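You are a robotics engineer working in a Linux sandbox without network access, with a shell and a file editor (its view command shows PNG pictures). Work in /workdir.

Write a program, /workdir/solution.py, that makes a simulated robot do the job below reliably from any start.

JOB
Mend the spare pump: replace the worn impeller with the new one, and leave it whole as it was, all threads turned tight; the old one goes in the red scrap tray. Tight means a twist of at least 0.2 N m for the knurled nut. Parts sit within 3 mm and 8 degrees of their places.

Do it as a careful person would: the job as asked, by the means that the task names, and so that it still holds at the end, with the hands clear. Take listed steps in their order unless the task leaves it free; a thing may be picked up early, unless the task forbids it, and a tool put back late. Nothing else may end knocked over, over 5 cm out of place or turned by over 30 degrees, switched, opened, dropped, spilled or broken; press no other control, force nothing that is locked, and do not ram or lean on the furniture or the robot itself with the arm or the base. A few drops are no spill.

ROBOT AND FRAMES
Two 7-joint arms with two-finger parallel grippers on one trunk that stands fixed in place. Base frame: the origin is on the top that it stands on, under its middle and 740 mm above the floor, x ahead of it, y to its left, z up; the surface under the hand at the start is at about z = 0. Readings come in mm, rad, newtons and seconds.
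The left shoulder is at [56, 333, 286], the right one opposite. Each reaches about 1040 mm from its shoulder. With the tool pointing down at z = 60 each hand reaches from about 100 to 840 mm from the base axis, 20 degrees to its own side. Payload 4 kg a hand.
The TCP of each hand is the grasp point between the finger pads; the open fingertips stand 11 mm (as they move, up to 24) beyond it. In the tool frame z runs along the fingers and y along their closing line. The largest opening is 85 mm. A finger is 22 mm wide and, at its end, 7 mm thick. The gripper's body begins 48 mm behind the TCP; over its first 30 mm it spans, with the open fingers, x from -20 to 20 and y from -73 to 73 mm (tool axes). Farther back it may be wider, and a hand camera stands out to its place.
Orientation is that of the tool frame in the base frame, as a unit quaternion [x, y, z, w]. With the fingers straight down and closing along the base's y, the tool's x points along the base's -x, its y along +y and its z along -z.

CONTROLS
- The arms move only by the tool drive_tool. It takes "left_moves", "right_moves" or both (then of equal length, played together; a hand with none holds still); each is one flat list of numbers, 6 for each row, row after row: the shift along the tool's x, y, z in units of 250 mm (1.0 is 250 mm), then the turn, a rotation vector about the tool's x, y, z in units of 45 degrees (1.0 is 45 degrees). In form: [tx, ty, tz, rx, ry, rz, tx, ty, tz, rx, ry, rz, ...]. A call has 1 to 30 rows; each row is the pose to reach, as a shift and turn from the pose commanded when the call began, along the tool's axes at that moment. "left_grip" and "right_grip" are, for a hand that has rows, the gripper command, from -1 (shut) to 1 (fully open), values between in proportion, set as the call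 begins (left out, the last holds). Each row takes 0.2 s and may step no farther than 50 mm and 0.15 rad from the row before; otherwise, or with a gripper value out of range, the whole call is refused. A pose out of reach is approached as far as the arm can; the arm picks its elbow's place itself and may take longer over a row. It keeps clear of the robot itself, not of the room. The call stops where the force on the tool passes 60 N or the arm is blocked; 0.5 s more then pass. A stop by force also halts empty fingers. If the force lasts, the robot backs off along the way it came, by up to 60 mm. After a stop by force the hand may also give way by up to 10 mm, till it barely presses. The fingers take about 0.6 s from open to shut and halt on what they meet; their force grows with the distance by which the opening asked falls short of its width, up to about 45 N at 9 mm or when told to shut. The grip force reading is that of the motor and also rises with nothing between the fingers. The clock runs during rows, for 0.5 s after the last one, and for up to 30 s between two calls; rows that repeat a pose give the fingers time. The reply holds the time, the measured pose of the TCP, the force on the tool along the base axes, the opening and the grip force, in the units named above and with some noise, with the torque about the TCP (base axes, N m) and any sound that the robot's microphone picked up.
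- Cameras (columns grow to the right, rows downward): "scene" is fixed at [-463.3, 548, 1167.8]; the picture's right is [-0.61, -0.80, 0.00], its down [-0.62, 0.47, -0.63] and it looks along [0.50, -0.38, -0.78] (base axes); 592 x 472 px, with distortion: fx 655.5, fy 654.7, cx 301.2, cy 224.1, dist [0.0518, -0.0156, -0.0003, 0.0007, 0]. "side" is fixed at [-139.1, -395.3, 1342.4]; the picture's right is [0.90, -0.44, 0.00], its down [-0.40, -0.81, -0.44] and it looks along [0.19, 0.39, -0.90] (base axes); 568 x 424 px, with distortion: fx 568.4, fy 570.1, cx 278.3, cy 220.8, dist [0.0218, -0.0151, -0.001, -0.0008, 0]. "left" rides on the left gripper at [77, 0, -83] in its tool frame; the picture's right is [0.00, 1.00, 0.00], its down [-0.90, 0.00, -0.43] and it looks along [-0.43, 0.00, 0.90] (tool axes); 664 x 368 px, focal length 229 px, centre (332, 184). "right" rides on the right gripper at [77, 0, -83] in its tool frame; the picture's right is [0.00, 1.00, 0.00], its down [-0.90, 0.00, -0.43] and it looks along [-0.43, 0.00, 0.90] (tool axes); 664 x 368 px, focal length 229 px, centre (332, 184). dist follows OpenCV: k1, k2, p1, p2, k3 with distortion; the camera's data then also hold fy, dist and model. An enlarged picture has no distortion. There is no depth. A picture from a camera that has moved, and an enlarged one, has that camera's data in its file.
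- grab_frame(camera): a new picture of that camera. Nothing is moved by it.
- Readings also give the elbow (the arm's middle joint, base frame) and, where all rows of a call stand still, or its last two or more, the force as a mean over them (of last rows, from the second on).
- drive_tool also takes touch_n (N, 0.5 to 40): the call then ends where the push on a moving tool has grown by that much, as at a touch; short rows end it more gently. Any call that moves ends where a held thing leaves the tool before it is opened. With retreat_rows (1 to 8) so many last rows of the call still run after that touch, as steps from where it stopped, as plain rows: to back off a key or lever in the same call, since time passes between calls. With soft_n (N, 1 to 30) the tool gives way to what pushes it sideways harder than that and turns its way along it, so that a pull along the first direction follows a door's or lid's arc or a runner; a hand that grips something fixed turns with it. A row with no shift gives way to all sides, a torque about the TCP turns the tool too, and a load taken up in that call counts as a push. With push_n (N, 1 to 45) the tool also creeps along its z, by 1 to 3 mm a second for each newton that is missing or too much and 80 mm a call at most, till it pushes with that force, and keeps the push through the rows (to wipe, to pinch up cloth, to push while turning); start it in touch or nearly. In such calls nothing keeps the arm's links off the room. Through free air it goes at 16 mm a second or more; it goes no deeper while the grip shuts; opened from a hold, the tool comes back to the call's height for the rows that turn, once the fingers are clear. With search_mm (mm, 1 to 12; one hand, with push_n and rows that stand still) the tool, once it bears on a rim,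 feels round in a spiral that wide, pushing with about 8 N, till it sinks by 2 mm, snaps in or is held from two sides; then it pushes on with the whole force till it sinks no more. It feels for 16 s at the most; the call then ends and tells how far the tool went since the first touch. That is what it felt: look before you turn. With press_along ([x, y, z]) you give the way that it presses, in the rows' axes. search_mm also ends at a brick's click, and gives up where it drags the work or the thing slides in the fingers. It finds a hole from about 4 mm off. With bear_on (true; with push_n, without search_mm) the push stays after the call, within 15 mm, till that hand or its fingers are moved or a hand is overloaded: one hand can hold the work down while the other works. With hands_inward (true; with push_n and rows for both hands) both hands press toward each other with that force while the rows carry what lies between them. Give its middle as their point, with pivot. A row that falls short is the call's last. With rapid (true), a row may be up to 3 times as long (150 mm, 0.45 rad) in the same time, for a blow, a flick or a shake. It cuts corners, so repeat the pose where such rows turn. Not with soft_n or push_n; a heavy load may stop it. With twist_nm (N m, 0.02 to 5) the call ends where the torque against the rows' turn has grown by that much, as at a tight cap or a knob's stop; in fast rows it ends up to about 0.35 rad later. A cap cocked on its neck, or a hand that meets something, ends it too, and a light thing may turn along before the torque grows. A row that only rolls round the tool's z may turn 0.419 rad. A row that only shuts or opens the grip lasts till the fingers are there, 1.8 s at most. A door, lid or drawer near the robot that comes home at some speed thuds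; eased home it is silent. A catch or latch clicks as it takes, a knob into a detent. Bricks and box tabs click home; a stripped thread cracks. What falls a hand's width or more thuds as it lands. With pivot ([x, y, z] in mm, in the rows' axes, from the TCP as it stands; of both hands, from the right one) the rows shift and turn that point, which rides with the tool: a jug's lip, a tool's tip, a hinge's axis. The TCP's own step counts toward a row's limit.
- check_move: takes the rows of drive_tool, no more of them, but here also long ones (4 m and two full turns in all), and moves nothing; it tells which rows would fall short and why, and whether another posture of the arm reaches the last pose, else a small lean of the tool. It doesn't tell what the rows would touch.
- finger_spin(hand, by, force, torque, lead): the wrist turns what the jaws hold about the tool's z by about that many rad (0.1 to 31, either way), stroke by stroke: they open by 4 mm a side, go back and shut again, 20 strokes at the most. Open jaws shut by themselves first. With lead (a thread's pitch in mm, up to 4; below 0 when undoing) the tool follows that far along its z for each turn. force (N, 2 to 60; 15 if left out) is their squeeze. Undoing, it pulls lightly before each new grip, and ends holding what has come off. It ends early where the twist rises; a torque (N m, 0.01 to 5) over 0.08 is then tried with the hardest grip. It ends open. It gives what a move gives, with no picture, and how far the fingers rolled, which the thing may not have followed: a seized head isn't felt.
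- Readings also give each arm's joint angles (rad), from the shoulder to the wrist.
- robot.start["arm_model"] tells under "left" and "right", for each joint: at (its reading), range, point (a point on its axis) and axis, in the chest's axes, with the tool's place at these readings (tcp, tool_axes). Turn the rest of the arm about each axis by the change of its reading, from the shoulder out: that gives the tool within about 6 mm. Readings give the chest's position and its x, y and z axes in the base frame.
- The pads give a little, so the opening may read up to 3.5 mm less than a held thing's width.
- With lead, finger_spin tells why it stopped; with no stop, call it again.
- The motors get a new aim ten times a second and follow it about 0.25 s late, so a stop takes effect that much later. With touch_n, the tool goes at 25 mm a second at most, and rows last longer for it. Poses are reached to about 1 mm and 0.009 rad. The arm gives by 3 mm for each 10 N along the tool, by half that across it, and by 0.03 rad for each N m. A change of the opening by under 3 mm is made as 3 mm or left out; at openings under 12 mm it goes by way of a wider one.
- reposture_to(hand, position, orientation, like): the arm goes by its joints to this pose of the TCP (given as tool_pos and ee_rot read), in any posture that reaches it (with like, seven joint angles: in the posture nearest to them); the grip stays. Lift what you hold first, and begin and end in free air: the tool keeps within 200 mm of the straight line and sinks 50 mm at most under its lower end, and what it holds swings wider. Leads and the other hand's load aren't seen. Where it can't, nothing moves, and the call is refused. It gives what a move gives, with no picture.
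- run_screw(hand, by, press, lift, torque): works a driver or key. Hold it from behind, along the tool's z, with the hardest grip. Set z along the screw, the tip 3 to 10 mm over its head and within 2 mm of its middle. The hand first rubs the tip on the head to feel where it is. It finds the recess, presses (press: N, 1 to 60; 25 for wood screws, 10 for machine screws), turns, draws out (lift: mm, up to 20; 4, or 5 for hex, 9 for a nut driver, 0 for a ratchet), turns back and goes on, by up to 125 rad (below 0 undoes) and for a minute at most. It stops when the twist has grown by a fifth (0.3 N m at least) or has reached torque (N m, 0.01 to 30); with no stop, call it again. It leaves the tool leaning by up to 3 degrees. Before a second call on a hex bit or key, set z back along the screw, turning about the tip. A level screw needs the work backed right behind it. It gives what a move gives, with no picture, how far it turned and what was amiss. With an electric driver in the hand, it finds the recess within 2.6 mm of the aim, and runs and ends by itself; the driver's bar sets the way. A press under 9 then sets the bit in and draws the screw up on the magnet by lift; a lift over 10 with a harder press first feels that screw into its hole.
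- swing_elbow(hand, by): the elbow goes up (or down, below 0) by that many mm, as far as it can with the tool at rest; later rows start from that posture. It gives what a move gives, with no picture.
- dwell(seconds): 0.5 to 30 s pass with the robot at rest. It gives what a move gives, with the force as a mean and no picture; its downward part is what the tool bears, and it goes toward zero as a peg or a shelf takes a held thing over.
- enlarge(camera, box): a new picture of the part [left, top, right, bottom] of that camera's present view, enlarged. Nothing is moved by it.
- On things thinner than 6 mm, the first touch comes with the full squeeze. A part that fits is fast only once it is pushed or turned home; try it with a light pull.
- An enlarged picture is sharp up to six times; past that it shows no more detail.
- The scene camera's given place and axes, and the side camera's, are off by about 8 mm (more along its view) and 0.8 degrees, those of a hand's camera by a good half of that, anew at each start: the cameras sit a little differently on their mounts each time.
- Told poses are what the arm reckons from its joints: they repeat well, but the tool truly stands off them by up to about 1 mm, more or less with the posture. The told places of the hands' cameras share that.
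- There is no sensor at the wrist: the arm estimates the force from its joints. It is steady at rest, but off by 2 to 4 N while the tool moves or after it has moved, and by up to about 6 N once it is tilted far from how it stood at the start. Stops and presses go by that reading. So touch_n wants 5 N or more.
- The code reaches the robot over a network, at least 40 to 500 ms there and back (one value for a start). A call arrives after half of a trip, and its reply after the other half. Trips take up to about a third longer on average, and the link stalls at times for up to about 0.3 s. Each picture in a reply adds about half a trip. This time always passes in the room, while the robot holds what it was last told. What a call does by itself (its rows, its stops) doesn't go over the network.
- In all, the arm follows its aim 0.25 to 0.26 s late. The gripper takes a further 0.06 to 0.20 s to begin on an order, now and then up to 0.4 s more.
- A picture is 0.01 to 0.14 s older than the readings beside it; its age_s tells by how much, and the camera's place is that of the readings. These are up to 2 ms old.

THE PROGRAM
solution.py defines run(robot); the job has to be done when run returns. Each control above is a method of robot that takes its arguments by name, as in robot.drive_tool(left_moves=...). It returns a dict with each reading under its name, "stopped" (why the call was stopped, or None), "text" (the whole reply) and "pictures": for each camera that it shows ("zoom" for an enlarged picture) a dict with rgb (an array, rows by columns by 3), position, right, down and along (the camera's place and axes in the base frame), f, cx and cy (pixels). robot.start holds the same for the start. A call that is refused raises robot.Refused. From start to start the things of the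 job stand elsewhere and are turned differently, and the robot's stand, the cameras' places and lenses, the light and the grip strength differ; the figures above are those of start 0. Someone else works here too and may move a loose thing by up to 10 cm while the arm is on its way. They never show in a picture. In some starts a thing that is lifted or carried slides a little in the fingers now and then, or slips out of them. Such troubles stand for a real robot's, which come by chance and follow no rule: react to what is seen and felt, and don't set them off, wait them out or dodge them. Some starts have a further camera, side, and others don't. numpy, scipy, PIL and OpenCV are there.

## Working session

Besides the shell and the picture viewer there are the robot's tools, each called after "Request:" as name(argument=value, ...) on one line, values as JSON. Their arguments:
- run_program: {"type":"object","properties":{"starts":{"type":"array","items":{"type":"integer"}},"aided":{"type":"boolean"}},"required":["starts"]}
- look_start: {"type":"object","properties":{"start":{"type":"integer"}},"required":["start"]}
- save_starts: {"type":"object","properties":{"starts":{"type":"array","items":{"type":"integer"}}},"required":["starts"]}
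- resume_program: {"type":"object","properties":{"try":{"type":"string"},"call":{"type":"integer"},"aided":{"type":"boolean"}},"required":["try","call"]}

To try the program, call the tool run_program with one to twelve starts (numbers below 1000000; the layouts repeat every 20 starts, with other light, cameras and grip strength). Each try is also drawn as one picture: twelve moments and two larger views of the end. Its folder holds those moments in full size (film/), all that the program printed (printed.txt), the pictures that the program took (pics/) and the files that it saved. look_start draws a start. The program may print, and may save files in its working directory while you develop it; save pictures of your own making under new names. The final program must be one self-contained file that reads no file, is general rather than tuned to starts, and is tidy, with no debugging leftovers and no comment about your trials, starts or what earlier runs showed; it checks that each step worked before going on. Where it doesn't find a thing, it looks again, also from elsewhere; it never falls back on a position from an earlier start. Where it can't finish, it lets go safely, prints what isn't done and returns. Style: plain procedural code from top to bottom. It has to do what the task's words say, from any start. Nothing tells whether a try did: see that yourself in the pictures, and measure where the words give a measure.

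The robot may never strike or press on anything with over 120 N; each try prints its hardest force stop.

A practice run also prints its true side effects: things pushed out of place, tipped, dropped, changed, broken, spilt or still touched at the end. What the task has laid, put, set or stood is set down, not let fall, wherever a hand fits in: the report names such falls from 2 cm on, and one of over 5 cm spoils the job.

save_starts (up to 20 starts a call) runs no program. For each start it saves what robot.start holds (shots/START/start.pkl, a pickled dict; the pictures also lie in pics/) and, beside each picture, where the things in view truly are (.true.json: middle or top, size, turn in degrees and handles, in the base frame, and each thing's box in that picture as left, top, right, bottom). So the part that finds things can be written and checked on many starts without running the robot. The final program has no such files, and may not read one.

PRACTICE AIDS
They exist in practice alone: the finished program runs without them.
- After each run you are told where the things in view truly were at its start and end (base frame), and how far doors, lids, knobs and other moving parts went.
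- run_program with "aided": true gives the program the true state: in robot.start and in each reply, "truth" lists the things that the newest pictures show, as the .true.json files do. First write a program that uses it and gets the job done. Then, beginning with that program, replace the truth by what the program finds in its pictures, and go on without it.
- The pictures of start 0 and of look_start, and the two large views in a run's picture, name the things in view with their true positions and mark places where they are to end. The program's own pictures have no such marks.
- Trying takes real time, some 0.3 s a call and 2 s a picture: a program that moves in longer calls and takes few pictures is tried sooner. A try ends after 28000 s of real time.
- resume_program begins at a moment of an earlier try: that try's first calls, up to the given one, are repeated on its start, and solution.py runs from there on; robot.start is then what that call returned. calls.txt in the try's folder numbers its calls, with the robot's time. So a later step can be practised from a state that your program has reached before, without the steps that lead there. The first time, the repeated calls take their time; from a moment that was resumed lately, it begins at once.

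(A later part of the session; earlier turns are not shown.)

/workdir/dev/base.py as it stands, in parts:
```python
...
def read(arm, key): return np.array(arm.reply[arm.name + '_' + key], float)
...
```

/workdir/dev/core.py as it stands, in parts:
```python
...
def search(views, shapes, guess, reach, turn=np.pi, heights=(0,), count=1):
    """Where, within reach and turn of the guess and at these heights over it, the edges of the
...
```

Request:
run_program(starts=[192,194,181,182,187,185], aided=true)

```text
start 192: the program ran to its end; ended at 1834 s after 740 calls; force stops 0; side effects: none; picture: runs/054_start192/film.png
truly, at the start (base frame, mm): new impeller middle [292.0, 443.0, 13.0], turned 56.0 degrees; wear plate middle [210.0, 250.0, 53.0], turned -90.0 degrees; pump cover middle [200.0, 250.0, 66.0], turned -90.0 degrees; knurled nut middle [237.0, 203.0, 63.0], turned -90.0 degrees; knurled nut middle [237.0, 297.0, 63.0], turned -90.0 degrees; knurled nut middle [156.0, 250.0, 63.0], turned -90.0 degrees; worn impeller middle [210.0, 250.0, 45.0], turned -90.0 degrees; red scrap tray top [190.0, -20.0, 4.0], turned -90.0 degrees; parts box middle [560.0, 690.0, 58.0], turned -85.0 degrees; leaflet middle [521.0, 168.0, 133.0], turned -93.0 degrees; scrap tray middle [190.0, -20.0, 15.0], turned -90.0 degrees
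truly, at the end (base frame, mm): new impeller middle [292.0, 443.0, 13.0], turned 56.0 degrees; wear plate middle [210.0, 250.0, 53.0], turned -90.0 degrees; pump cover middle [200.0, 250.0, 66.0], turned -90.0 degrees; knurled nut middle [185.0, 54.0, 8.0], turned -90.0 degrees; knurled nut middle [307.0, 333.0, 10.0], turned -176.0 degrees; knurled nut middle [274.0, 97.0, 8.0], turned 67.0 degrees; worn impeller middle [210.0, 250.0, 45.0], turned -90.0 degrees; red scrap tray top [190.0, -21.0, 4.0], turned -90.0 degrees
Searching, since the knurled nut slipped out of the fingers.
FAIL the right arm has no way to go
Searching, since the knurled nut slipped out of the fingers.
FAIL the knurled nut could not be picked up
Searching, since the knurled nut slipped out of the fingers.
Searching, since the knurled nut slipped out of the fingers.
Searching, since the knurled nut slipped out of the fingers.
FAIL the knurled nut could not be stood upright
Not done: open the pump; scrap the worn impeller; put in the new impeller; put back the wear plate and the cover; tighten the nuts
calls 726 clock 1833.7

start 194: the program ran to its end; ended at 6900 s after 2102 calls; force stops 0; side effects: pump nut0 on the floor; pump nut1 on the floor; picture: runs/054_start194/film.png
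truly, at the start (base frame, mm): new impeller middle [266.0, 219.0, 13.0], turned -166.0 degrees; wear plate middle [210.0, 50.0, 53.0], turned -90.0 degrees; pump cover middle [200.0, 50.0, 66.0], turned -90.0 degrees; knurled nut middle [237.0, 3.0, 63.0], turned -90.0 degrees; knurled nut middle [237.0, 97.0, 63.0], turned -90.0 degrees; knurled nut middle [156.0, 50.0, 63.0], turned -90.0 degrees; worn impeller middle [210.0, 50.0, 45.0], turned -90.0 degrees; red scrap tray top [190.0, -220.0, 4.0], turned -90.0 degrees; leaflet middle [500.0, -39.0, 133.0], turned -99.0 degrees; parts box middle [560.0, 490.0, 58.0], turned -85.0 degrees; scrap tray middle [190.0, -220.0, 15.0], turned -90.0 degrees
truly, at the end (base frame, mm): new impeller middle [263.0, 225.0, 13.0], turned -167.0 degrees; wear plate middle [210.0, 50.0, 53.0], turned -90.0 degrees; pump cover middle [201.0, 51.0, 66.0], turned -90.0 degrees; knurled nut middle [581.0, -1434.0, -727.0], turned -77.0 degrees; knurled nut middle [-233.0, 1881.0, -727.0], turned 104.0 degrees; knurled nut middle [169.0, 193.0, 8.0], turned 111.0 degrees; worn impeller middle [210.0, 50.0, 45.0], turned -90.0 degrees; red scrap tray top [190.0, -221.0, 4.0], turned -90.0 degrees
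Searching, since the knurled nut slipped out of the fingers.
Searching, since the knurled nut slipped out of the fingers.
Searching, since the knurled nut slipped out of the fingers.
FAIL the knurled nut is nowhere to be seen
Searching, since the knurled nut slipped out of the fingers.
Searching, since the knurled nut slipped out of the fingers.
Searching, since the knurled nut slipped out of the fingers.
FAIL the knurled nut is nowhere to be seen
Searching, since the knurled nut slipped out of the fingers.
Searching, since the knurled nut slipped out of the fingers.
Searching, since the knurled nut slipped out of the fingers.
Not done: open the pump; scrap the worn impeller; put in the new impeller; put back the wear plate and the cover; tighten the nuts
calls 2019 clock 6900.1

start 181: the program ran to its end; ended at 4642 s after 1632 calls; force stops 0; side effects: pump nut2 on the floor; picture: runs/054_start181/film.png
truly, at the start (base frame, mm): new impeller middle [51.0, 122.0, 13.0], turned -166.0 degrees; wear plate middle [160.0, 200.0, 53.0], turned -90.0 degrees; pump cover middle [150.0, 200.0, 66.0], turned -90.0 degrees; knurled nut middle [187.0, 153.0, 63.0], turned -90.0 degrees; knurled nut middle [187.0, 247.0, 63.0], turned -90.0 degrees; knurled nut middle [106.0, 200.0, 63.0], turned -90.0 degrees; worn impeller middle [160.0, 200.0, 45.0], turned -90.0 degrees; red scrap tray top [140.0, -70.0, 4.0], turned -90.0 degrees; parts box middle [510.0, 640.0, 58.0], turned -85.0 degrees; leaflet middle [462.0, 185.0, 133.0], turned -81.0 degrees; scrap tray middle [140.0, -70.0, 15.0], turned -90.0 degrees
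truly, at the end (base frame, mm): new impeller middle [51.0, 122.0, 13.0], turned -166.0 degrees; wear plate middle [160.0, 200.0, 53.0], turned -90.0 degrees; pump cover middle [150.0, 200.0, 66.0], turned -90.0 degrees; knurled nut middle [347.0, 224.0, 10.0], turned -64.0 degrees; knurled nut middle [285.0, -90.0, 8.0], turned -31.0 degrees; knurled nut middle [2052.0, 2664.0, -727.0], turned 46.0 degrees; worn impeller middle [160.0, 200.0, 45.0], turned -90.0 degrees; red scrap tray top [140.0, -70.0, 4.0], turned -90.0 degrees
Searching, since the knurled nut slipped out of the fingers.
Searching, since the knurled nut slipped out of the fingers.
FAIL the knurled nut is nowhere to be seen
Searching, since the knurled nut slipped out of the fingers.
Searching, since the knurled nut slipped out of the fingers.
Searching, since the knurled nut slipped out of the fingers.
Searching, since the knurled nut slipped out of the fingers.
FAIL the knurled nut is nowhere to be seen
Not done: open the pump; scrap the worn impeller; put in the new impeller; put back the wear plate and the cover; tighten the nuts
calls 1511 clock 4642.3

start 182: the program ran to its end; ended at 2454 s after 906 calls; force stops 0; side effects: none; picture: runs/054_start182/film.png
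truly, at the start (base frame, mm): new impeller middle [205.0, 98.0, 13.0], turned -63.0 degrees; wear plate middle [260.0, -200.0, 53.0], turned -90.0 degrees; pump cover middle [250.0, -200.0, 66.0], turned -90.0 degrees; knurled nut middle [287.0, -247.0, 63.0], turned -90.0 degrees; knurled nut middle [287.0, -153.0, 63.0], turned -90.0 degrees; knurled nut middle [206.0, -200.0, 63.0], turned -90.0 degrees; worn impeller middle [260.0, -200.0, 45.0], turned -90.0 degrees; red scrap tray top [240.0, -470.0, 4.0], turned -90.0 degrees; leaflet middle [568.0, -264.0, 133.0], turned -100.0 degrees; thread tape middle [620.0, -680.0, 8.0], turned -90.0 degrees; parts box middle [610.0, 240.0, 58.0], turned -85.0 degrees; scrap tray middle [240.0, -470.0, 15.0], turned -90.0 degrees
truly, at the end (base frame, mm): new impeller middle [205.0, 98.0, 13.0], turned -63.0 degrees; wear plate middle [260.0, -200.0, 53.0], turned -90.0 degrees; pump cover middle [250.0, -200.0, 66.0], turned -90.0 degrees; knurled nut middle [143.0, -78.0, 8.0], turned 136.0 degrees; knurled nut middle [350.0, 132.0, 8.0], turned 91.0 degrees; knurled nut middle [118.0, -319.0, 8.0], turned -7.0 degrees; worn impeller middle [260.0, -200.0, 45.0], turned -90.0 degrees; red scrap tray top [240.0, -470.0, 4.0], turned -90.0 degrees
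Searching, since the knurled nut slipped out of the fingers.
Searching, since the knurled nut slipped out of the fingers.
Searching, since the knurled nut slipped out of the fingers.
Searching, since the knurled nut slipped out of the fingers.
Searching, since the knurled nut slipped out of the fingers.
Searching, since the knurled nut slipped out of the fingers.
Searching, since the knurled nut slipped out of the fingers.
Searching, since the knurled nut slipped out of the fingers.
FAIL the knurled nut could not be stood upright
Not done: open the pump; scrap the worn impeller; put in the new impeller; put back the wear plate and the cover; tighten the nuts
calls 874 clock 2454.1

start 187: the program ran to its end; ended at 4862 s after 1614 calls; force stops 0; side effects: pump nut1 on the floor; picture: runs/054_start187/film.png
truly, at the start (base frame, mm): new impeller middle [567.0, 372.0, 13.0], turned -170.0 degrees; wear plate middle [290.0, 134.0, 53.0], turned -135.0 degrees; pump cover middle [283.0, 141.0, 66.0], turned -135.0 degrees; knurled nut middle [276.0, 82.0, 63.0], turned -135.0 degrees; knurled nut middle [342.0, 148.0, 63.0], turned -135.0 degrees; knurled nut middle [252.0, 173.0, 63.0], turned -135.0 degrees; worn impeller middle [290.0, 134.0, 45.0], turned -135.0 degrees; red scrap tray top [209.0, 260.0, 4.0], turned 135.0 degrees; leaflet middle [512.0, -48.0, 133.0], turned -128.0 degrees; scrap tray middle [209.0, 260.0, 15.0], turned 135.0 degrees
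truly, at the end (base frame, mm): new impeller middle [567.0, 372.0, 13.0], turned -170.0 degrees; wear plate middle [290.0, 134.0, 53.0], turned -135.0 degrees; pump cover middle [283.0, 141.0, 66.0], turned -135.0 degrees; knurled nut middle [476.0, 292.0, 8.0], turned 120.0 degrees; knurled nut middle [1662.0, 781.0, -727.0], turned 12.0 degrees; knurled nut middle [214.0, 143.0, 12.0], turned 41.0 degrees; worn impeller middle [290.0, 134.0, 45.0], turned -135.0 degrees; red scrap tray top [208.0, 260.0, 4.0], turned 135.0 degrees
Searching, since the knurled nut slipped out of the fingers.
FAIL the knurled nut could not be stood upright
Searching, since the knurled nut slipped out of the fingers.
FAIL the knurled nut could not be stood upright
Searching, since the knurled nut slipped out of the fingers.
Searching, since the knurled nut slipped out of the fingers.
Searching, since the knurled nut slipped out of the fingers.
Searching, since the knurled nut slipped out of the fingers.
Not done: open the pump; scrap the worn impeller; put in the new impeller; put back the wear plate and the cover; tighten the nuts
calls 1538 clock 4862.4

start 185: the program ran to its end; ended at 3289 s after 1062 calls; force stops 0; side effects: none; picture: runs/054_start185/film.png
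truly, at the start (base frame, mm): new impeller middle [329.0, 434.0, 13.0], turned -163.0 degrees; wear plate middle [210.0, 200.0, 53.0], turned -90.0 degrees; pump cover middle [200.0, 200.0, 66.0], turned -90.0 degrees; knurled nut middle [237.0, 153.0, 63.0], turned -90.0 degrees; knurled nut middle [237.0, 247.0, 63.0], turned -90.0 degrees; knurled nut middle [156.0, 200.0, 63.0], turned -90.0 degrees; worn impeller middle [210.0, 200.0, 45.0], turned -90.0 degrees; red scrap tray top [190.0, -70.0, 4.0], turned -90.0 degrees; parts box middle [560.0, 640.0, 58.0], turned -85.0 degrees; leaflet middle [499.0, 197.0, 133.0], turned -93.0 degrees; scrap tray middle [190.0, -70.0, 15.0], turned -90.0 degrees
truly, at the end (base frame, mm): new impeller middle [329.0, 434.0, 13.0], turned -163.0 degrees; wear plate middle [210.0, 200.0, 53.0], turned -90.0 degrees; pump cover middle [200.0, 200.0, 66.0], turned -90.0 degrees; knurled nut middle [376.0, 42.0, 13.0], turned 134.0 degrees; knurled nut middle [302.0, 357.0, 8.0], turned 65.0 degrees; knurled nut middle [64.0, 271.0, 13.0], turned -97.0 degrees; red scrap tray top [190.0, -70.0, 4.0], turned -90.0 degrees
Searching, since the knurled nut slipped out of the fingers.
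Searching, since the knurled nut slipped out of the fingers.
FAIL the knurled nut could not be stood upright
Searching, since the knurled nut slipped out of the fingers.
Searching, since the knurled nut slipped out of the fingers.
FAIL the knurled nut could not be stood upright
Searching, since the knurled nut slipped out of the fingers.
Searching, since the knurled nut slipped out of the fingers.
FAIL the knurled nut is nowhere to be seen
Not done: open the pump; scrap the worn impeller; put in the new impeller; put back the wear plate and the cover; tighten the nuts
calls 991 clock 3288.9
```

```bash
cd /workdir; cat > dev/t_falls.py <<'E'
import sys,glob,re,numpy as np
for d in sorted(glob.glob('/workdir/runs/'+sys.argv[1])):
    L=open(d+'/log.txt').read().split('\n'); print(d.split('/')[-1])
    idx=[i for i,l in enumerate(L) if ' DROP ' in l]+[len(L)]
    for a,b in zip(idx,idx[1:]):
        t=L[a].split(); p=[float(x) for x in re.findall(r'-?\d+\.\d+',L[a].split('DROP')[1])]
        seg=L[a:b]; end=next((k for k,l in enumerate(seg) if 'FOUND' in l or 'FAIL' in l),len(seg)-1)
        fail=next((l.split('FAIL')[1] for l in seg if 'FAIL' in l),'')
        k=next((k for k,l in enumerate(seg) if '> turn_up' in l or 'FOUND' in l or 'FAIL' in l or '> draw_out' in l),len(seg))
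        ins=[re.search(r'-> ([-\d.]+) (\S+) \[(.*?)\] true \[(.*?)\] (\S+)',l) for l in seg[:k] if ' inspect ' in l]
        ins=[m for m in ins if m]
        best=max(ins,key=lambda m:float(m.group(1))) if ins else None
        s=''
        if best:
            q=[float(x) for x in best.group(3).split()]; tr=[float(x) for x in best.group(4).split()]
            s='%s tilt %s at %d %d %d (true %d %d t%s) moved %d'%(best.group(1),best.group(2),*q[:3],*tr[:2],best.group(5),np.hypot(q[0]-p[0],q[1]-p[1]))
        ev=''.join('T' if '> turn_up' in l else 'D' if '> draw_out' in l else 'd' if '< draw_out True' in l else '' for l in seg)
        print('  n%s stud %s z%d off %d'%(t[0],t[3],p[2],np.hypot(*p[-2:])),s,'looks',len(ins),ev,fail)
E
python3 dev/t_falls.py '054_*'
```

```text
054_start181
  n168 stud 2 z138 off 7 0.74 tilt 3.1 at 348 157 0 (true 348 157 t171) moved 155 looks 4 TT  the knurled nut is nowhere to be seen
  n737 stud 0 z138 off 7 0.66 tilt 1.6 at 340 308 0 (true 341 305 t90) moved 164 looks 5 TTDTT 
  n937 stud 0 z138 off 13 0.70 tilt 3.1 at 342 275 0 (true 342 274 t167) moved 144 looks 4 TTT 
  n1127 stud 0 z138 off 0 0.77 tilt 0.0 at 186 247 60 (true 187 247 t0) moved 0 looks 4  
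  n1352 stud 1 z138 off 0 0.27 tilt 0.7 at 61 111 0 (true 285 -90 t0) moved 99 looks 15   the knurled nut is nowhere to be seen
054_start182
  n157 stud 0 z138 off 8 0.90 tilt 0.0 at 231 -94 0 (true 230 -94 t180) moved 77 looks 2 T 
  n228 stud 0 z138 off 6 0.90 tilt 0.0 at 347 -117 0 (true 346 -116 t0) moved 64 looks 2  
  n259 stud 0 z138 off 4 0.87 tilt 0.0 at 360 -74 0 (true 360 -73 t180) moved 104 looks 2 TT 
  n439 stud 2 z133 off 1 0.80 tilt 0.0 at 287 -247 64 (true 287 -247 t0) moved 2 looks 3  
  n524 stud 2 z138 off 4 0.89 tilt 0.0 at 275 -234 56 (true 274 -234 t0) moved 13 looks 3  
  n591 stud 2 z138 off 0 0.79 tilt 0.0 at 287 -247 64 (true 287 -247 t0) moved 0 looks 3  
  n746 stud 1 z138 off 10 0.52 tilt 1.6 at 178 -140 0 (true 178 -141 t90) moved 57 looks 4 T 
  n835 stud 1 z138 off 6 0.71 tilt 3.1 at 119 -317 0 (true 118 -319 t180) moved 144 looks 1 TD  the knurled nut could not be stood upright
054_start185
  n142 stud 0 z138 off 15 0.71 tilt 1.6 at 299 283 0 (true 299 282 t90) moved 63 looks 2 TT 
  n257 stud 0 z138 off 2 0.81 tilt 0.0 at 302 356 0 (true 302 357 t180) moved 124 looks 2 TD  the knurled nut could not be stood upright
  n368 stud 1 z104 off 6 0.71 tilt 0.7 at 165 188 56 (true 164 189 t52) moved 10 looks 3 TTT 
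  n515 stud 1 z138 off 14 0.56 tilt 1.6 at 66 271 0 (true 64 271 t90) moved 100 looks 1 TD  the knurled nut could not be stood upright
  n647 stud 2 z138 off 4 0.68 tilt 1.6 at 226 169 56 (true 226 171 t90) moved 17 looks 3 TTDdT 
  n822 stud 2 z138 off 10 0.44 tilt 0.0 at 376 41 0 (true 376 42 t90) moved 173 looks 17   the knurled nut is nowhere to be seen
054_start187
  n172 stud 1 z138 off 0 0.86 tilt 0.0 at 213 142 0 (true 214 143 t180) moved 48 looks 2 TTDTTTDTTTDTTTDTTT  the knurled nut could not be stood upright
  n835 stud 0 z138 off 7 0.42 tilt 1.6 at 765 183 4 (true 276 82 t0) moved 429 looks 21 TD  the knurled nut could not be stood upright
  n1115 stud 2 z121 off 5 0.68 tilt 1.6 at 667 376 0 (true 668 376 t90) moved 483 looks 18 T 
  n1333 stud 2 z138 off 0 0.80 tilt 0.0 at 171 -20 0 (true 170 -20 t180) moved 145 looks 2 T 
  n1401 stud 2 z134 off 0 0.84 tilt 0.0 at 276 81 64 (true 276 82 t0) moved 0 looks 4 T 
054_start192
  n279 stud 2 z138 off 9 0.84 tilt 0.0 at 185 53 0 (true 185 54 t0) moved 151 looks 7 DDDD  the knurled nut could not be picked up
  n512 stud 0 z138 off 15 0.63 tilt 0.7 at 223 291 56 (true 225 292 t52) moved 0 looks 4 T 
  n605 stud 0 z138 off 1 0.84 tilt 0.0 at 237 295 64 (true 237 297 t0) moved 0 looks 4  
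  n700 stud 0 z138 off 0 0.76 tilt 0.7 at 307 333 0 (true 307 333 t40) moved 79 looks 2 TD  the knurled nut could not be stood upright
054_start194
  n164 stud 0 z138 off 13 0.57 tilt 3.1 at 539 399 0 (true 539 399 t180) moved 423 looks 13 TDdTT 
  n406 stud 0 z138 off 1 0.57 tilt 0.0 at 254 206 0 (true 253 204 t180) moved 108 looks 19  
  n611 stud 0 z138 off 2 0.33 tilt 0.7 at 272 207 0 (true 156 50 t0) moved 116 looks 19   the knurled nut is nowhere to be seen
  n884 stud 2 z138 off 11 0.90 tilt 0.0 at 212 -139 0 (true 213 -139 t0) moved 150 looks 6  
  n959 stud 2 z138 off 12 0.61 tilt 1.6 at 227 23 56 (true 228 23 t90) moved 11 looks 3 TTT 
  n1120 stud 2 z138 off 6 0.28 tilt 1.6 at 280 232 0 (true 156 50 t0) moved 235 looks 18   the knurled nut is nowhere to be seen
  n1384 stud 1 z138 off 7 0.80 tilt 0.0 at 170 119 0 (true 170 120 t0) moved 64 looks 2  
  n1414 stud 1 z138 off 9 0.59 tilt 1.6 at 410 184 0 (true 410 182 t90) moved 284 looks 10 TT 
  n1594 stud 1 z138 off 9 0.66 tilt 1.6 at 179 41 56 (true 178 41 t90) moved 15 looks 3 TTDTTTDTTTDTT 
```

```bash
cd /workdir; S='REFUSED\|fit nut\|> locate\|> recover'; dev/L 054_start185 280 296 210 'fit nut' | grep -v '\. . repos' | uniq -c | cut -c5- | tail -32; echo ======; dev/L 054_start192 705 730 210 'fit nut' | uniq -c | cut -c5- | tail -32
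```

```text
  1  286 851.8 REFUSED reposture_to it found no way there; nothing moved {'hand': 'right', 'position': [159.76752051810308, 297.2653059466543, 136.42718125669006]}
  1  286 851.8 < draw_out False
  1  286 851.8 ! recover Trouble('the knurled nut could not be stood upright')
  1  286 851.8 FAIL the knurled nut could not be stood upright
  1  287 853.5 . r - {'right_grip': (0.28)} -> [160.3 135.4 202.9] y-149.0 F [-0.2 -1.8 1.0] T0.13 w54.3 
  1  290 866.1 > take_off knurled nut
  1  290 866.1 > grip right knurled nut 0.0
======
  1  706 1754.1 . r repos -> [187.0 273.0 345.0] y14.3 F [ 1.0 -0.4 1.2] T-0.14 w38.1 
  1  709 1766.9 . r repos -> [268.6 249.9 344.9] y133.8 F [-0.6 1.4 0.4] T-0.14 w38.1 
  1  711 1766.9 inspect knurled nut [237.4 295.1] 1 -> 0.76 0.7 [307.6 333.6 -0.0 60.5] true [307.0 333.0 -7.0 -86.0] 40 5s
  1  712 1779.0 . r repos -> [ 130.9 -132.6 470.7] y-110.0 F [0.6 1.4 0.4] T-0.14 w38.1 
  1  713 1785.4 . r repos -> [ 165.0 -512.0 470.3] y119.9 F [1.9 0.9 0.1] T-0.17 w38.1 
  1  714 1788.9 . l repos -> [223.5 444.1 304.3] y-90.5 F [-4.2 -1.0 0.7] T-0.12 w85.1 
  1  715 1792.6 . l repos -> [281.1 376.1 137.8] y-59.1 F [-2.5 0.3 2.9] T-0.08 w85.1 
  1  717 1804.5 . l repos -> [282.8 290.4 137.8] y60.7 F [-2.4 -1.4 2.2] T-0.27 w85.1 
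  1  719 1807.9 . l repos -> [282.7 290.2 345.1] y60.7 F [-1.6 -1.1 -0.6] T-0.22 w85.1 
  1  720 1816.7 . l repos -> [332.0 377.6 344.9] y-119.1 F [-3.2 -2.4 2.0] T-0.11 w85.1 
  1  721 1819.7 . l repos -> [331.7 377.3 137.7] y-119.2 F [-2.0 -0.6 -0.5] T0.06 w85.1 
  1  722 1819.7 inspect knurled nut [307.6 333.6] 3 -> 0.75 0.7 [306.3 333.9 -0.0 61.0] true [307.0 333.0 -7.0 -86.0] 40 4s
  1  722 1819.7 > turn_up knurled nut
  1  722 1819.7 < turn_up False
  1  722 1819.7 > draw_out knurled nut
  1  722 1819.7 < draw_out False
  1  722 1819.7 ! recover Trouble('the knurled nut could not be stood upright')
  1  722 1819.7 FAIL the knurled nut could not be stood upright
  1  723 1824.2 . l - {'left_grip': 1.0} -> [331.9 377.4 138.0] y-119.2 F [-2.1 -0.6 -0.4] T0.06 w85.1 
  1  724 1827.2 . l repos -> [332.0 377.6 345.0] y-119.2 F [-2.5 -0.3 1.3] T-0.36 w85.1 
  1  725 1830.6 . l repos -> [266.3 366.1 469.6] y-169.8 F [-3.9 0.1 0.1] T-0.26 w85.1 
  1  726 1833.7 . l repos -> [165.0 512.2 469.7] y-119.7 F [-1.4 -2.2 0.9] T-0.29 w85.1 
```

```bash
cd /workdir; grep -n "FAIL\|FOUND\|DROP" runs/054_start192/log.txt | cut -c1-120; awk '/DROP/{c++} c==1' runs/054_start192/log.txt | sed 's/  */ /g' | grep -v "fit nut" | awk '$1>=335' | uniq -c | cut -c5-230 | head -90
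```

```text
231: 186  422.6  FAIL the right arm has no way to go
347: 279  609.5  DROP 2 [229.7 198.2 138.0 0.0] [-8.1 -4.7]
389: 332  826.8  FOUND [185.6 53.7 -0.0 -81.4]
513: 428 1006.8  FAIL the knurled nut could not be picked up
610: 512 1187.3  DROP 0 [223.4 292.2 138.0 0.0] [-14.5  -4.2]
681: 594 1458.7  FOUND [326.4 -20.5 -0.0 0.0]
697: 605 1479.9  DROP 0 [237.2 295.1 138.0 0.0] [-0.6 -1.3]
720: 638 1610.8  FOUND [237.7 296.3 62.0 -54.2]
795: 700 1742.5  DROP 0 [237.6 295.5 138.0 0.0] [-0.3 -0.9]
818: 722 1819.7  FAIL the knurled nut could not be stood upright
  1  335 838.1 . r drive [0.0 0.0 0.0 0.0] {'right_grip': -0.11} -> [185.4 53.4 137.6] y-108.1 F [ 0.7 -0.4 -0.6] T-0.09 w38.1 j-0.1/-0.0 
  1  337 842.8 . r drive [ -0.2 0.3 111.0 0.0] {'touch_n': 10} -> [185.8 53.6 52.7] y-108.1 F [-0.2 1.0 3.4] T-0.11 w38.1 j-0.0/-0.0 stopped in row 3 (right hand): the force on the tool changed by as much as was asked; the com
  1  338 843.8 . r drive [ -0.2 0.0 -85.3 -0.0] -> [185.9 53.2 137.3] y-108.1 F [-0.1 -0.1 -0.5] T-0.09 w38.1 j-0.0/-0.0 
  1  338 843.8 < grip False
  1  338 843.8 > grip right knurled nut 0.0
  1  339 847.2 . r repos -> [185.8 53.4 137.8] y-159.5 F [-0.1 0.7 -0.2] T-0.13 w38.1 j-0.0/-0.9 
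  1  341 848.1 . r drive [0.0 0.0 0.0 0.0] {'right_grip': -0.11} -> [186.0 53.5 138.0] y-159.5 F [ 0.0 0.7 -0.1] T-0.13 w38.1 j-0.0/-0.9 
  1  343 852.8 . r drive [ -0.3 -0.6 111.0 0.0] {'touch_n': 10} -> [184.8 53.2 52.8] y-159.8 F [-0.6 -0.4 2.0] T-0.19 w38.4 j0.0/-0.9 stopped in row 3 (right hand): the force on the tool changed by as much as was asked; the co
  1  344 853.8 . r drive [ 0.0 0.0 -85.2 0.0] -> [186.0 52.8 137.5] y-159.9 F [-0.1 1.2 0.8] T-0.08 w38.1 j-0.0/-0.9 
  1  344 853.8 < grip False
  1  344 853.8 > grip right knurled nut 0.0
  1  345 859.7 . r repos -> [185.7 53.2 137.8] y-56.6 F [ 1.1 -0.8 0.2] T-0.12 w38.1 j-0.1/0.9 
  1  347 860.6 . r drive [0.0 0.0 0.0 0.0] {'right_grip': -0.11} -> [185.6 53.3 137.9] y-56.6 F [ 1.1 -0.8 0.2] T-0.12 w38.1 j-0.1/0.9 
  1  349 865.3 . r drive [ -0.5 0.1 111.0 0.0] {'touch_n': 10} -> [185.4 53.7 52.8] y-56.6 F [-0.1 -0.6 2.1] T-0.14 w38.1 j-0.0/0.9 stopped in row 3 (right hand): the force on the tool changed by as much as was asked; the comm
  1  350 866.4 . r drive [ -0.3 0.2 -85.2 -0.0] -> [185.6 53.2 137.4] y-56.6 F [ 0.3 0.7 -1.0] T-0.06 w38.1 j-0.1/0.9 
  1  350 866.4 < grip False
  1  350 866.4 > draw_out knurled nut
  1  350 866.4 < draw_out False
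  1  350 866.4 > grip right knurled nut 0.0
  1  351 869.7 . r repos -> [185.7 53.4 138.4] y-108.0 F [ 0.1 0.2 -0.4] T-0.16 w38.1 j-0.0/-0.0 
  1  353 870.6 . r drive [0.0 0.0 0.0 0.0] {'right_grip': -0.11} -> [185.7 53.4 138.4] y-108.0 F [ 0.2 0.2 -0.4] T-0.15 w38.1 j-0.0/-0.0 
  1  355 875.3 . r drive [ 0.2 0.2 111.0 0.0] {'touch_n': 10} -> [185.8 53.3 52.5] y-108.0 F [ 0.2 -1.2 0.5] T-0.07 w38.1 j-0.0/-0.0 stopped in row 3 (right hand): the force on the tool changed by as much as was asked; the com
  1  356 876.3 . r drive [ -0.3 0.2 -85.5 -0.0] -> [186.2 52.7 137.8] y-108.0 F [ 0.1 0.8 -1.4] T-0.18 w38.1 j-0.0/-0.0 
  1  356 876.3 < grip False
  1  356 876.3 > grip right knurled nut 0.0
  1  357 879.7 . r repos -> [185.7 53.5 137.8] y-159.6 F [ 0.1 -0.3 -0.7] T-0.10 w38.1 j-0.0/-0.9 
  1  359 880.6 . r drive [0.0 0.0 0.0 0.0] {'right_grip': -0.11} -> [185.7 53.5 137.7] y-159.6 F [ 0.1 -0.3 -0.7] T-0.09 w38.1 j-0.0/-0.9 
  1  361 885.3 . r drive [ -0.3 -0.2 111.0 0.0] {'touch_n': 10} -> [185.9 53.9 52.7] y-159.6 F [-0.9 -1.4 1.9] T-0.15 w38.4 j-0.0/-0.9 stopped in row 3 (right hand): the force on the tool changed by as much as was asked; the c
  1  362 886.3 . r drive [ 0.2 0.0 -85.3 0.0] -> [185.9 53.0 137.9] y-159.6 F [-0.3 -0.3 -1.0] T-0.12 w38.1 j-0.0/-0.9 
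  1  362 886.3 < grip False
  1  362 886.3 > grip right knurled nut 0.0
  1  363 892.3 . r repos -> [185.6 53.7 138.2] y-56.7 F [-0.5 -0.5 0.0] T-0.15 w38.1 j-0.0/0.9 
  1  365 893.2 . r drive [0.0 0.0 0.0 0.0] {'right_grip': -0.11} -> [185.6 53.7 138.2] y-56.7 F [-0.5 -0.4 0.0] T-0.15 w38.1 j-0.0/0.9 
  1  367 897.9 . r drive [ -0.2 -0.0 111.0 0.0] {'touch_n': 10} -> [185.9 53.6 52.5] y-56.7 F [-0.3 0.1 3.1] T-0.04 w38.4 j-0.0/0.9 stopped in row 3 (right hand): the force on the tool changed by as much as was asked; the comm
  1  368 898.9 . r drive [ -0.2 0.1 -85.5 -0.0] -> [186.0 53.4 138.2] y-56.7 F [ 0.1 1.6 -0.8] T0.00 w38.1 j-0.1/0.9 
  1  368 898.9 < grip False
  1  368 898.9 > grip right knurled nut 0.0
  1  369 902.2 . r repos -> [185.9 53.4 137.7] y-108.1 F [-1.4 0.3 -0.4] T0.00 w38.1 j-0.0/0.0 
  1  371 903.2 . r drive [0.0 0.0 0.0 0.0] {'right_grip': -0.11} -> [186.0 53.4 137.7] y-108.0 F [-1.4 0.2 -0.4] T0.00 w38.1 j-0.0/0.0 
  1  373 907.8 . r drive [ -0.0 -0.1 111.0 0.0] {'touch_n': 10} -> [186.1 53.2 52.5] y-108.0 F [-0.1 1.2 2.1] T-0.03 w38.1 j-0.0/-0.0 stopped in row 3 (right hand): the force on the tool changed by as much as was asked; the co
  1  374 909.0 . r drive [ -0.2 0.0 -85.5 -0.0] -> [184.9 53.2 138.5] y-108.0 F [ 0.7 0.7 -0.7] T-0.20 w38.1 j-0.0/-0.0 
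  1  374 909.0 < grip False
  1  374 909.0 > draw_out knurled nut
  1  374 909.0 < draw_out False
  1  374 909.0 > grip right knurled nut 0.0
  1  375 912.4 . r repos -> [185.7 53.1 137.6] y-159.8 F [0.0 0.5 1.2] T-0.11 w38.1 j-0.0/-0.9 
  1  377 913.3 . r drive [0.0 0.0 0.0 0.0] {'right_grip': -0.11} -> [185.6 53.1 137.6] y-159.8 F [0.0 0.5 1.2] T-0.10 w38.1 j-0.0/-0.9 
  1  379 918.0 . r drive [ -0.4 -0.1 111.0 0.0] {'touch_n': 10} -> [185.6 53.5 52.5] y-159.8 F [-0.5 -0.8 2.1] T-0.15 w38.4 j-0.0/-0.9 stopped in row 3 (right hand): the force on the tool changed by as much as was asked; the c
  1  380 919.0 . r drive [ 0.1 0.2 -85.5 0.0] -> [184.9 52.8 138.1] y-159.8 F [ 0.4 1.1 -0.4] T-0.20 w38.1 j-0.0/-0.9 
  1  380 919.0 < grip False
  1  380 919.0 > grip right knurled nut 0.0
  1  381 924.9 . r repos -> [185.1 53.1 137.9] y-56.5 F [ 1.0 0.5 -0.1] T-0.03 w38.1 j-0.0/0.9 
  1  383 925.9 . r drive [0.0 0.0 0.0 0.0] {'right_grip': -0.11} -> [185.0 53.0 137.9] y-56.5 F [ 1.0 0.5 -0.1] T-0.04 w38.1 j-0.0/0.9 
  1  385 930.6 . r drive [ -0.4 0.3 111.0 0.0] {'touch_n': 10} -> [186.5 53.4 52.6] y-56.5 F [0.0 0.6 1.6] T-0.16 w38.1 j-0.0/0.9 stopped in row 3 (right hand): the force on the tool changed by as much as was asked; the comman
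  1  386 931.6 . r drive [ 0.0 0.0 -85.4 0.0] -> [185.6 53.1 137.9] y-56.4 F [-0.8 1.1 -1.0] T-0.03 w38.1 j-0.1/0.9 
  1  386 931.6 < grip False
  1  386 931.6 > grip right knurled nut 0.0
  1  387 935.0 . r repos -> [186.0 53.5 137.9] y-108.0 F [-0.8 0.2 -0.5] T-0.10 w38.1 j-0.0/0.0 
  1  389 935.9 . r drive [0.0 0.0 0.0 0.0] {'right_grip': -0.11} -> [186.0 53.5 137.8] y-108.0 F [-0.9 0.2 -0.5] T-0.10 w38.1 j-0.0/0.0 
  1  391 940.6 . r drive [ -0.0 -0.2 111.0 0.0] {'touch_n': 10} -> [185.6 53.5 52.8] y-108.2 F [-0.3 -0.2 2.0] T-0.11 w38.1 j-0.0/-0.0 stopped in row 3 (right hand): the force on the tool changed by as much as was asked; the c
  1  392 941.6 . r drive [ -0.1 -0.1 -85.2 0.0] -> [185.1 52.6 137.4] y-108.3 F [-0.9 -0.9 -0.3] T-0.10 w38.1 j-0.0/-0.0 
  1  392 941.6 < grip False
  1  392 941.6 > grip right knurled nut 0.0
  1  393 945.0 . r repos -> [185.4 53.3 138.6] y-159.7 F [-0.9 -1.3 -1.4] T0.01 w38.1 j0.0/-0.9 
  1  395 945.9 . r drive [0.0 0.0 0.0 0.0] {'right_grip': -0.11} -> [185.4 53.2 138.4] y-159.7 F [-1.0 -1.3 -1.4] T0.03 w38.1 j0.0/-0.9 
  1  397 950.5 . r drive [ 0.3 -0.3 111.0 0.0] {'touch_n': 10} -> [185.4 53.4 52.8] y-159.7 F [-1.6 -0.8 1.5] T-0.10 w38.4 j0.0/-0.9 stopped in row 3 (right hand): the force on the tool changed by as much as was asked; the com
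  1  398 951.5 . r drive [ 0.0 -0.2 -85.2 -0.0] -> [185.7 53.3 138.0] y-159.7 F [ 0.2 0.7 -0.5] T-0.16 w38.1 j0.0/-0.9 
  1  398 951.5 < grip False
  1  398 951.5 > draw_out knurled nut
  1  398 951.5 < draw_out False
  1  398 951.5 > grip right knurled nut 0.0
  1  399 957.4 . r repos -> [186.2 53.9 137.8] y-56.8 F [-0.4 -1.0 -0.2] T-0.12 w38.1 j-0.0/0.9 
  1  401 958.4 . r drive [0.0 0.0 0.0 0.0] {'right_grip': -0.11} -> [186.1 53.8 137.7] y-56.8 F [-0.4 -0.9 -0.2] T-0.12 w38.1 j-0.0/0.9 
  1  403 963.1 . r drive [ -0.2 -0.0 111.0 0.0] {'touch_n': 10} -> [185.9 53.3 52.7] y-56.8 F [ 0.0 -0.1 1.2] T-0.09 w38.4 j-0.0/0.9 stopped in row 3 (right hand): the force on the tool changed by as much as was asked; the com
  1  404 964.1 . r drive [ 0.0 0.0 -85.3 -0.0] -> [185.4 53.5 137.9] y-56.8 F [ 0.0 -0.4 -0.3] T-0.21 w38.1 j-0.1/0.9 
  1  404 964.1 < grip False
  1  404 964.1 > grip right knurled nut 0.0
  1  405 967.5 . r repos -> [185.9 53.8 137.8] y-108.0 F [-0.6 0.0 -0.2] T-0.25 w38.1 j0.0/0.0 
  1  407 968.4 . r drive [0.0 0.0 0.0 0.0] {'right_grip': -0.11} -> [185.9 53.8 137.8] y-108.0 F [-0.6 -0.1 -0.2] T-0.25 w38.1 j0.0/0.0 
  1  409 973.1 . r drive [ -0.2 -0.2 111.0 0.0] {'touch_n': 10} -> [185.3 53.0 52.6] y-107.9 F [-0.9 0.8 1.5] T-0.14 w38.1 j-0.0/0.0 stopped in row 3 (right hand): the force on the tool changed by as much as was asked; the com
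  1  410 974.1 . r drive [ -0.1 -0.1 -85.4 0.0] -> [185.6 53.0 138.0] y-107.8 F [-1.6 0.5 -1.4] T-0.09 w38.1 j-0.0/0.0 
  1  410 974.1 < grip False
  1  410 974.1 > grip right knurled nut 0.0
  1  411 977.5 . r repos -> [185.6 53.2 138.0] y-159.7 F [-0.2 0.2 -0.1] T-0.08 w38.1 j-0.0/-0.9 
  1  413 978.4 . r drive [0.0 0.0 0.0 0.0] {'right_grip': -0.11} -> [185.6 53.2 138.0] y-159.7 F [-0.2 0.2 0.0] T-0.10 w38.1 j-0.0/-0.9 
  1  415 983.2 . r drive [ 0.0 -0.3 111.0 0.0] {'touch_n': 10} -> [185.2 54.3 52.5] y-159.7 F [-1.2 0.6 1.6] T-0.11 w38.1 j-0.0/-0.9 stopped in row 3 (right hand): the force on the tool changed by as much as was asked; the com
  1  416 984.2 . r drive [ -0.2 -0.0 -85.5 0.0] -> [185.4 52.9 137.9] y-159.7 F [-0.6 0.6 -0.8] T-0.14 w38.1 j-0.0/-0.9 
  1  416 984.2 < grip False
  1  416 984.2 > grip right knurled nut 0.0
  1  417 990.2 . r repos -> [185.5 53.4 137.5] y-56.6 F [-0.9 0.0 0.4] T-0.18 w38.1 j-0.0/0.9 
```

```bash
cd /workdir; dev/L 054_start192 172 187 200 | uniq -c | cut -c5- | tail -22; echo =====; dev/L 054_start187 183 222 200 | grep -v 'repos ->' | uniq -c | cut -c5- | tail -32; echo ====; dev/L 054_start181 200 330 170 | grep 'inspect\|turn_up\|grip \|fit\|free_pl' | head -40; echo ====; dev/L 054_start185 822 1000 170 | grep 'inspect' | head -12
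```

```text
  1  174 396.8 . r repos -> [307.8 71.4 137.5] y123.4 F [0.3 1.1 1.8] T-0.02 w38.1 
  1  175 396.8 inspect knurled nut [280.4 113.3] 3 -> 0.77 0.0 [280.3 113.2 -0.0 3.0] true [280.0 113.0 0.0 138.0] 0 4s
  1  175 396.8 > pick_up knurled nut [155.2 250.1 56.0 0.0]
  1  175 396.8 > grip right knurled nut 0.0
  1  176 403.1 . r repos -> [307.2 71.4 345.7] y123.4 F [-0.5 -0.2 -2.0] T-0.15 w38.1 
  1  177 409.7 . r repos -> [280.9 113.3 345.5] y-116.4 F [ 0.5 -0.9 0.4] T-0.09 w38.1 
  1  178 412.2 . r repos -> [280.6 113.3 137.7] y-116.4 F [0.7 1.0 0.3] T-0.09 w38.1 
  1  180 413.1 . r - {'right_grip': -0.11} -> [280.4 113.2 138.2] y-116.4 F [0.5 0.8 0.4] T-0.09 w38.1 
  1  181 413.1 fit nut guess [280.3 113.2 -0.0 3.0] -> [280.5 113.1 -0.0 3.0] score 0.62 err [0.5 0.1 -0.0 0.0] tilt 0
  1  182 418.4 . r drive [ -0.0 0.2 111.0 0.0] {'touch_n': 10} -> [280.3 113.1 27.1] y-116.4 F [-0.6 0.2 1.3] T-0.12 w38.1 
  1  183 418.4 fit nut guess [280.5 113.1 -0.0 3.0] -> [280.2 112.9 0.0 3.0] score 0.61 err [0.2 -0.1 0.0 0.0] tilt 0
  1  184 419.8 . r - {'right_grip': -1.0} -> [280.4 113.2 27.4] y-116.4 F [-0.7 0.2 1.8] T-0.12 w25.3 
  1  185 421.2 . r drive [ 0.0 0.0 -20.0 0.0] {'touch_n': 18} -> [280.3 113.3 47.1] y-116.4 F [ 0.7 0.1 -1.8] T-0.12 w25.3 
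  1  185 421.2 < grip True
  1  185 421.2 < pick_up right
  1  186 422.6 . r drive [ 0.0 0.0 -91.0 0.0] -> [280.8 113.2 138.4] y-116.4 F [-1.1 0.7 -0.2] T-0.14 w25.3 
  1  186 422.6 REFUSED reposture_to it found no way there; nothing moved {'hand': 'right', 'position': [158.24439809118118, 250.13168853010296, 138.0]}
  1  186 422.6 FAIL the right arm has no way to go
  1  186 422.6 > free_place knurled nut 
  1  186 422.6 < free_place [308.0 56.0 0.0 0.0]
  1  186 422.6 > set_down right [308.0 56.0 0.0 0.0]
  1  187 424.9 . r repos -> [308.2 55.6 138.2] y-97.2 F [ 0.1 0.8 -0.6] T-0.05 w25.3 
=====
  1  183 411.1 inspect knurled nut [251.4 172.7] 1 -> 0.86 0.0 [213.9 142.7 0.0 -104.9] true [214.0 143.0 4.0 131.0] 180 6s
  1  189 442.9 inspect knurled nut [213.9 142.7] 3 -> 0.63 3.1 [213.9 142.5 4.0 -104.9] true [214.0 143.0 4.0 131.0] 180 4s
  1  189 442.9 > turn_up knurled nut
  1  189 442.9 > free_place knurled nut 
  1  189 442.9 ! free_place Barred('there is no free place for the knurled nut')
  1  189 442.9 > free_place knurled nut 
  1  191 460.2 < free_place [276.0 -8.0 0.0 0.0]
  1  191 460.2 > grip right knurled nut 0.2
  1  200 484.1 . r - {'right_grip': -0.11} -> [209.9 143.1 137.8] y174.4 F [-2.3 -2.6 -0.8] T0.12 w38.4 
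  1  201 484.1 fit nut/3.1 guess [213.9 142.5 4.0 -104.9] -> [213.9 143.4 4.0 -104.9] score 0.62 err [-0.1 0.4 0.0 0.0] tilt 180
  1  202 488.8 . r drive [-21.5 -0.9 105.0 0.0] {'touch_n': 10} -> [209.7 143.7 62.8] y174.4 F [-0.1 0.7 0.3] T-0.15 w38.7 STOP3 touch
  1  203 489.9 . r drive [ 15.1 0.5 -73.7 0.1] -> [209.9 142.7 138.0] y174.5 F [-0.3 -1.1 -1.7] T0.08 w38.4 
  1  203 489.9 < grip False
  1  203 489.9 < turn_up True
  1  204 490.9 . r - {'right_grip': -0.11} -> [210.4 142.3 137.7] y174.5 F [ 0.3 -1.0 -1.7] T0.12 w38.4 
  1  204 490.9 > locate knurled nut
  1  213 517.1 inspect knurled nut [213.9 143.4] 1 -> 0.85 0.0 [213.9 143.6 -0.0 -104.9] true [214.0 143.0 4.0 131.0] 180 6s
  1  219 550.5 inspect knurled nut [213.9 143.6] 3 -> 0.63 3.1 [213.9 143.3 4.0 -104.9] true [214.0 143.0 4.0 131.0] 180 3s
  1  219 550.5 > turn_up knurled nut
  1  219 550.5 > free_place knurled nut 
  1  219 550.5 ! free_place Barred('there is no free place for the knurled nut')
  1  219 550.5 > free_place knurled nut 
====
 200 566.1 inspect knurled nut [348.0 157.3] 3 -> 0.62 3.1 [348.8 157.2 -0.0 -166.8] true [348.0 157.0 -1.0 56.0] 171 1s
 200 566.1 > turn_up knurled nut
 200 566.1 > free_place knurled nut 
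 203 582.3 < free_place [304.0 -52.0 0.0 0.0]
 203 582.3 > grip right knurled nut -0.2
 208 592.3 fit nut/3.1 guess [348.8 157.2 -0.0 -166.8] -> [348.4 156.9 -0.0 -166.8] score 0.58 err [0.4 -0.1 1.0 0.0] tilt 171
 210 598.0 fit nut/3.1 guess [348.4 156.9 -0.0 -166.8] -> [350.8 156.5 -0.0 -166.8] score 0.54 err [2.8 -0.5 1.0 0.0] tilt 171
 216 605.2 < grip True
 217 606.6 ! turn_up Lost('the knurled nut slipped out of the fingers')
 228 637.2 inspect knurled nut [351.3 155.5] 1 -> 0.80 0.0 [346.6 223.9 0.0 -166.7] true [347.0 224.0 -1.0 26.0] 170 7s
 231 659.9 inspect knurled nut [346.6 223.9] 3 -> 0.30 1.6 [354.3 227.1 2.0 -156.3] true [347.0 224.0 -1.0 26.0] 170 1s
 240 689.1 inspect knurled nut [158.4 200.4] 18 -> 0.14 1.6 [132.5 143.1 20.0 -29.4] true [106.0 200.0 56.0 0.0] 0 34s
 249 747.7 inspect knurled nut [258.4 200.7] 1 -> 0.64 0.0 [346.8 223.9 0.0 -166.7] true [347.0 224.0 -1.0 26.0] 170 7s
 252 770.2 inspect knurled nut [346.8 223.9] 3 -> 0.30 1.6 [353.6 226.4 2.0 -159.4] true [347.0 224.0 -1.0 26.0] 170 1s
 266 814.1 inspect knurled nut [458.4 201.4] 1 -> 0.88 0.0 [345.5 222.7 0.0 -166.7] true [347.0 224.0 -1.0 26.0] 170 6s
 269 827.9 inspect knurled nut [345.5 222.7] 3 -> 0.36 0.7 [354.2 221.8 0.0 13.6] true [347.0 224.0 -1.0 26.0] 170 1s
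 279 859.9 inspect knurled nut [259.1 -39.3] 1 -> 0.16 1.6 [190.8 -13.0 0.0 -87.8] true [106.0 200.0 56.0 0.0] 0 6s
 288 897.1 inspect knurled nut [459.1 -38.6] 1 -> 0.12 1.6 [393.6 53.1 -0.0 9.9] true [347.0 224.0 -1.0 26.0] 170 6s
 299 931.6 inspect knurled nut [257.6 440.7] 1 -> -0.05 1.6 [349.2 377.0 0.0 -79.8] true [347.0 224.0 -1.0 26.0] 170 6s
 308 973.5 inspect knurled nut [457.6 441.4] 1 -> 0.00 1.6 [350.0 317.7 0.0 -165.2] true [347.0 224.0 -1.0 26.0] 170 6s
 321 1009.2 inspect knurled nut [ 38.4 200.0] 1 -> 0.34 1.6 [61.1 107.6 0.0 -52.8] true [106.0 200.0 56.0 0.0] 0 6s
 327 1040.3 inspect knurled nut [ 61.1 107.6] 3 -> 0.21 0.0 [62.9 115.4 4.0 -166.7] true [106.0 200.0 56.0 0.0] 0 3s
====
 833 2661.5 inspect knurled nut [246.2 156.8] 1 -> 0.13 1.6 [329.0 177.5 0.0 92.1] true [376.0 42.0 -1.0 -136.0] 90 7s
 842 2697.7 inspect knurled nut [211.0 198.9] 18 -> 0.09 1.6 [285.5 203.2 36.0 3.5] true [302.0 357.0 0.0 155.0] 180 36s
 851 2757.1 inspect knurled nut [311.0 199.0] 1 -> 0.19 1.6 [342.5 198.2 0.0 87.8] true [376.0 42.0 -1.0 -136.0] 90 7s
 857 2776.0 inspect knurled nut [ 91.0 198.8] 1 -> 0.20 1.6 [175.4 141.4 -0.0 160.9] true [64.0 271.0 -3.0 -7.0] 90 5s
 866 2806.7 inspect knurled nut [311.3 -41.0] 1 -> 0.44 0.0 [376.0 41.6 -0.0 60.5] true [376.0 42.0 -1.0 -136.0] 90 8s
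 866 2806.7 inspect knurled nut [376.0 41.6] 3 -> 0.00 None None true None None 0s
 876 2843.6 inspect knurled nut [ 91.3 -41.2] 1 -> 0.09 1.6 [197.1 -131.5 0.0 88.8] true [376.0 42.0 -1.0 -136.0] 90 7s
 889 2892.5 inspect knurled nut [511.0 199.2] 1 -> 0.17 1.6 [398.0 238.2 0.0 -2.2] true [302.0 357.0 0.0 155.0] 180 7s
 899 2925.9 inspect knurled nut [310.7 439.0] 1 -> 0.35 0.7 [345.2 434.8 0.0 162.1] true [302.0 357.0 0.0 155.0] 180 7s
 904 2954.1 inspect knurled nut [345.2 434.8] 3 -> 0.22 0.0 [345.1 440.1 4.0 60.5] true [302.0 357.0 0.0 155.0] 180 2s
 915 2980.9 inspect knurled nut [ 90.7 438.8] 1 -> -0.07 1.6 [109.5 369.7 -0.0 -101.3] true [64.0 271.0 -3.0 -7.0] 90 8s
 926 3021.5 inspect knurled nut [511.3 -40.8] 1 -> 0.03 1.6 [570.1 47.9 0.0 169.6] true [376.0 42.0 -1.0 -136.0] 90 7s
```

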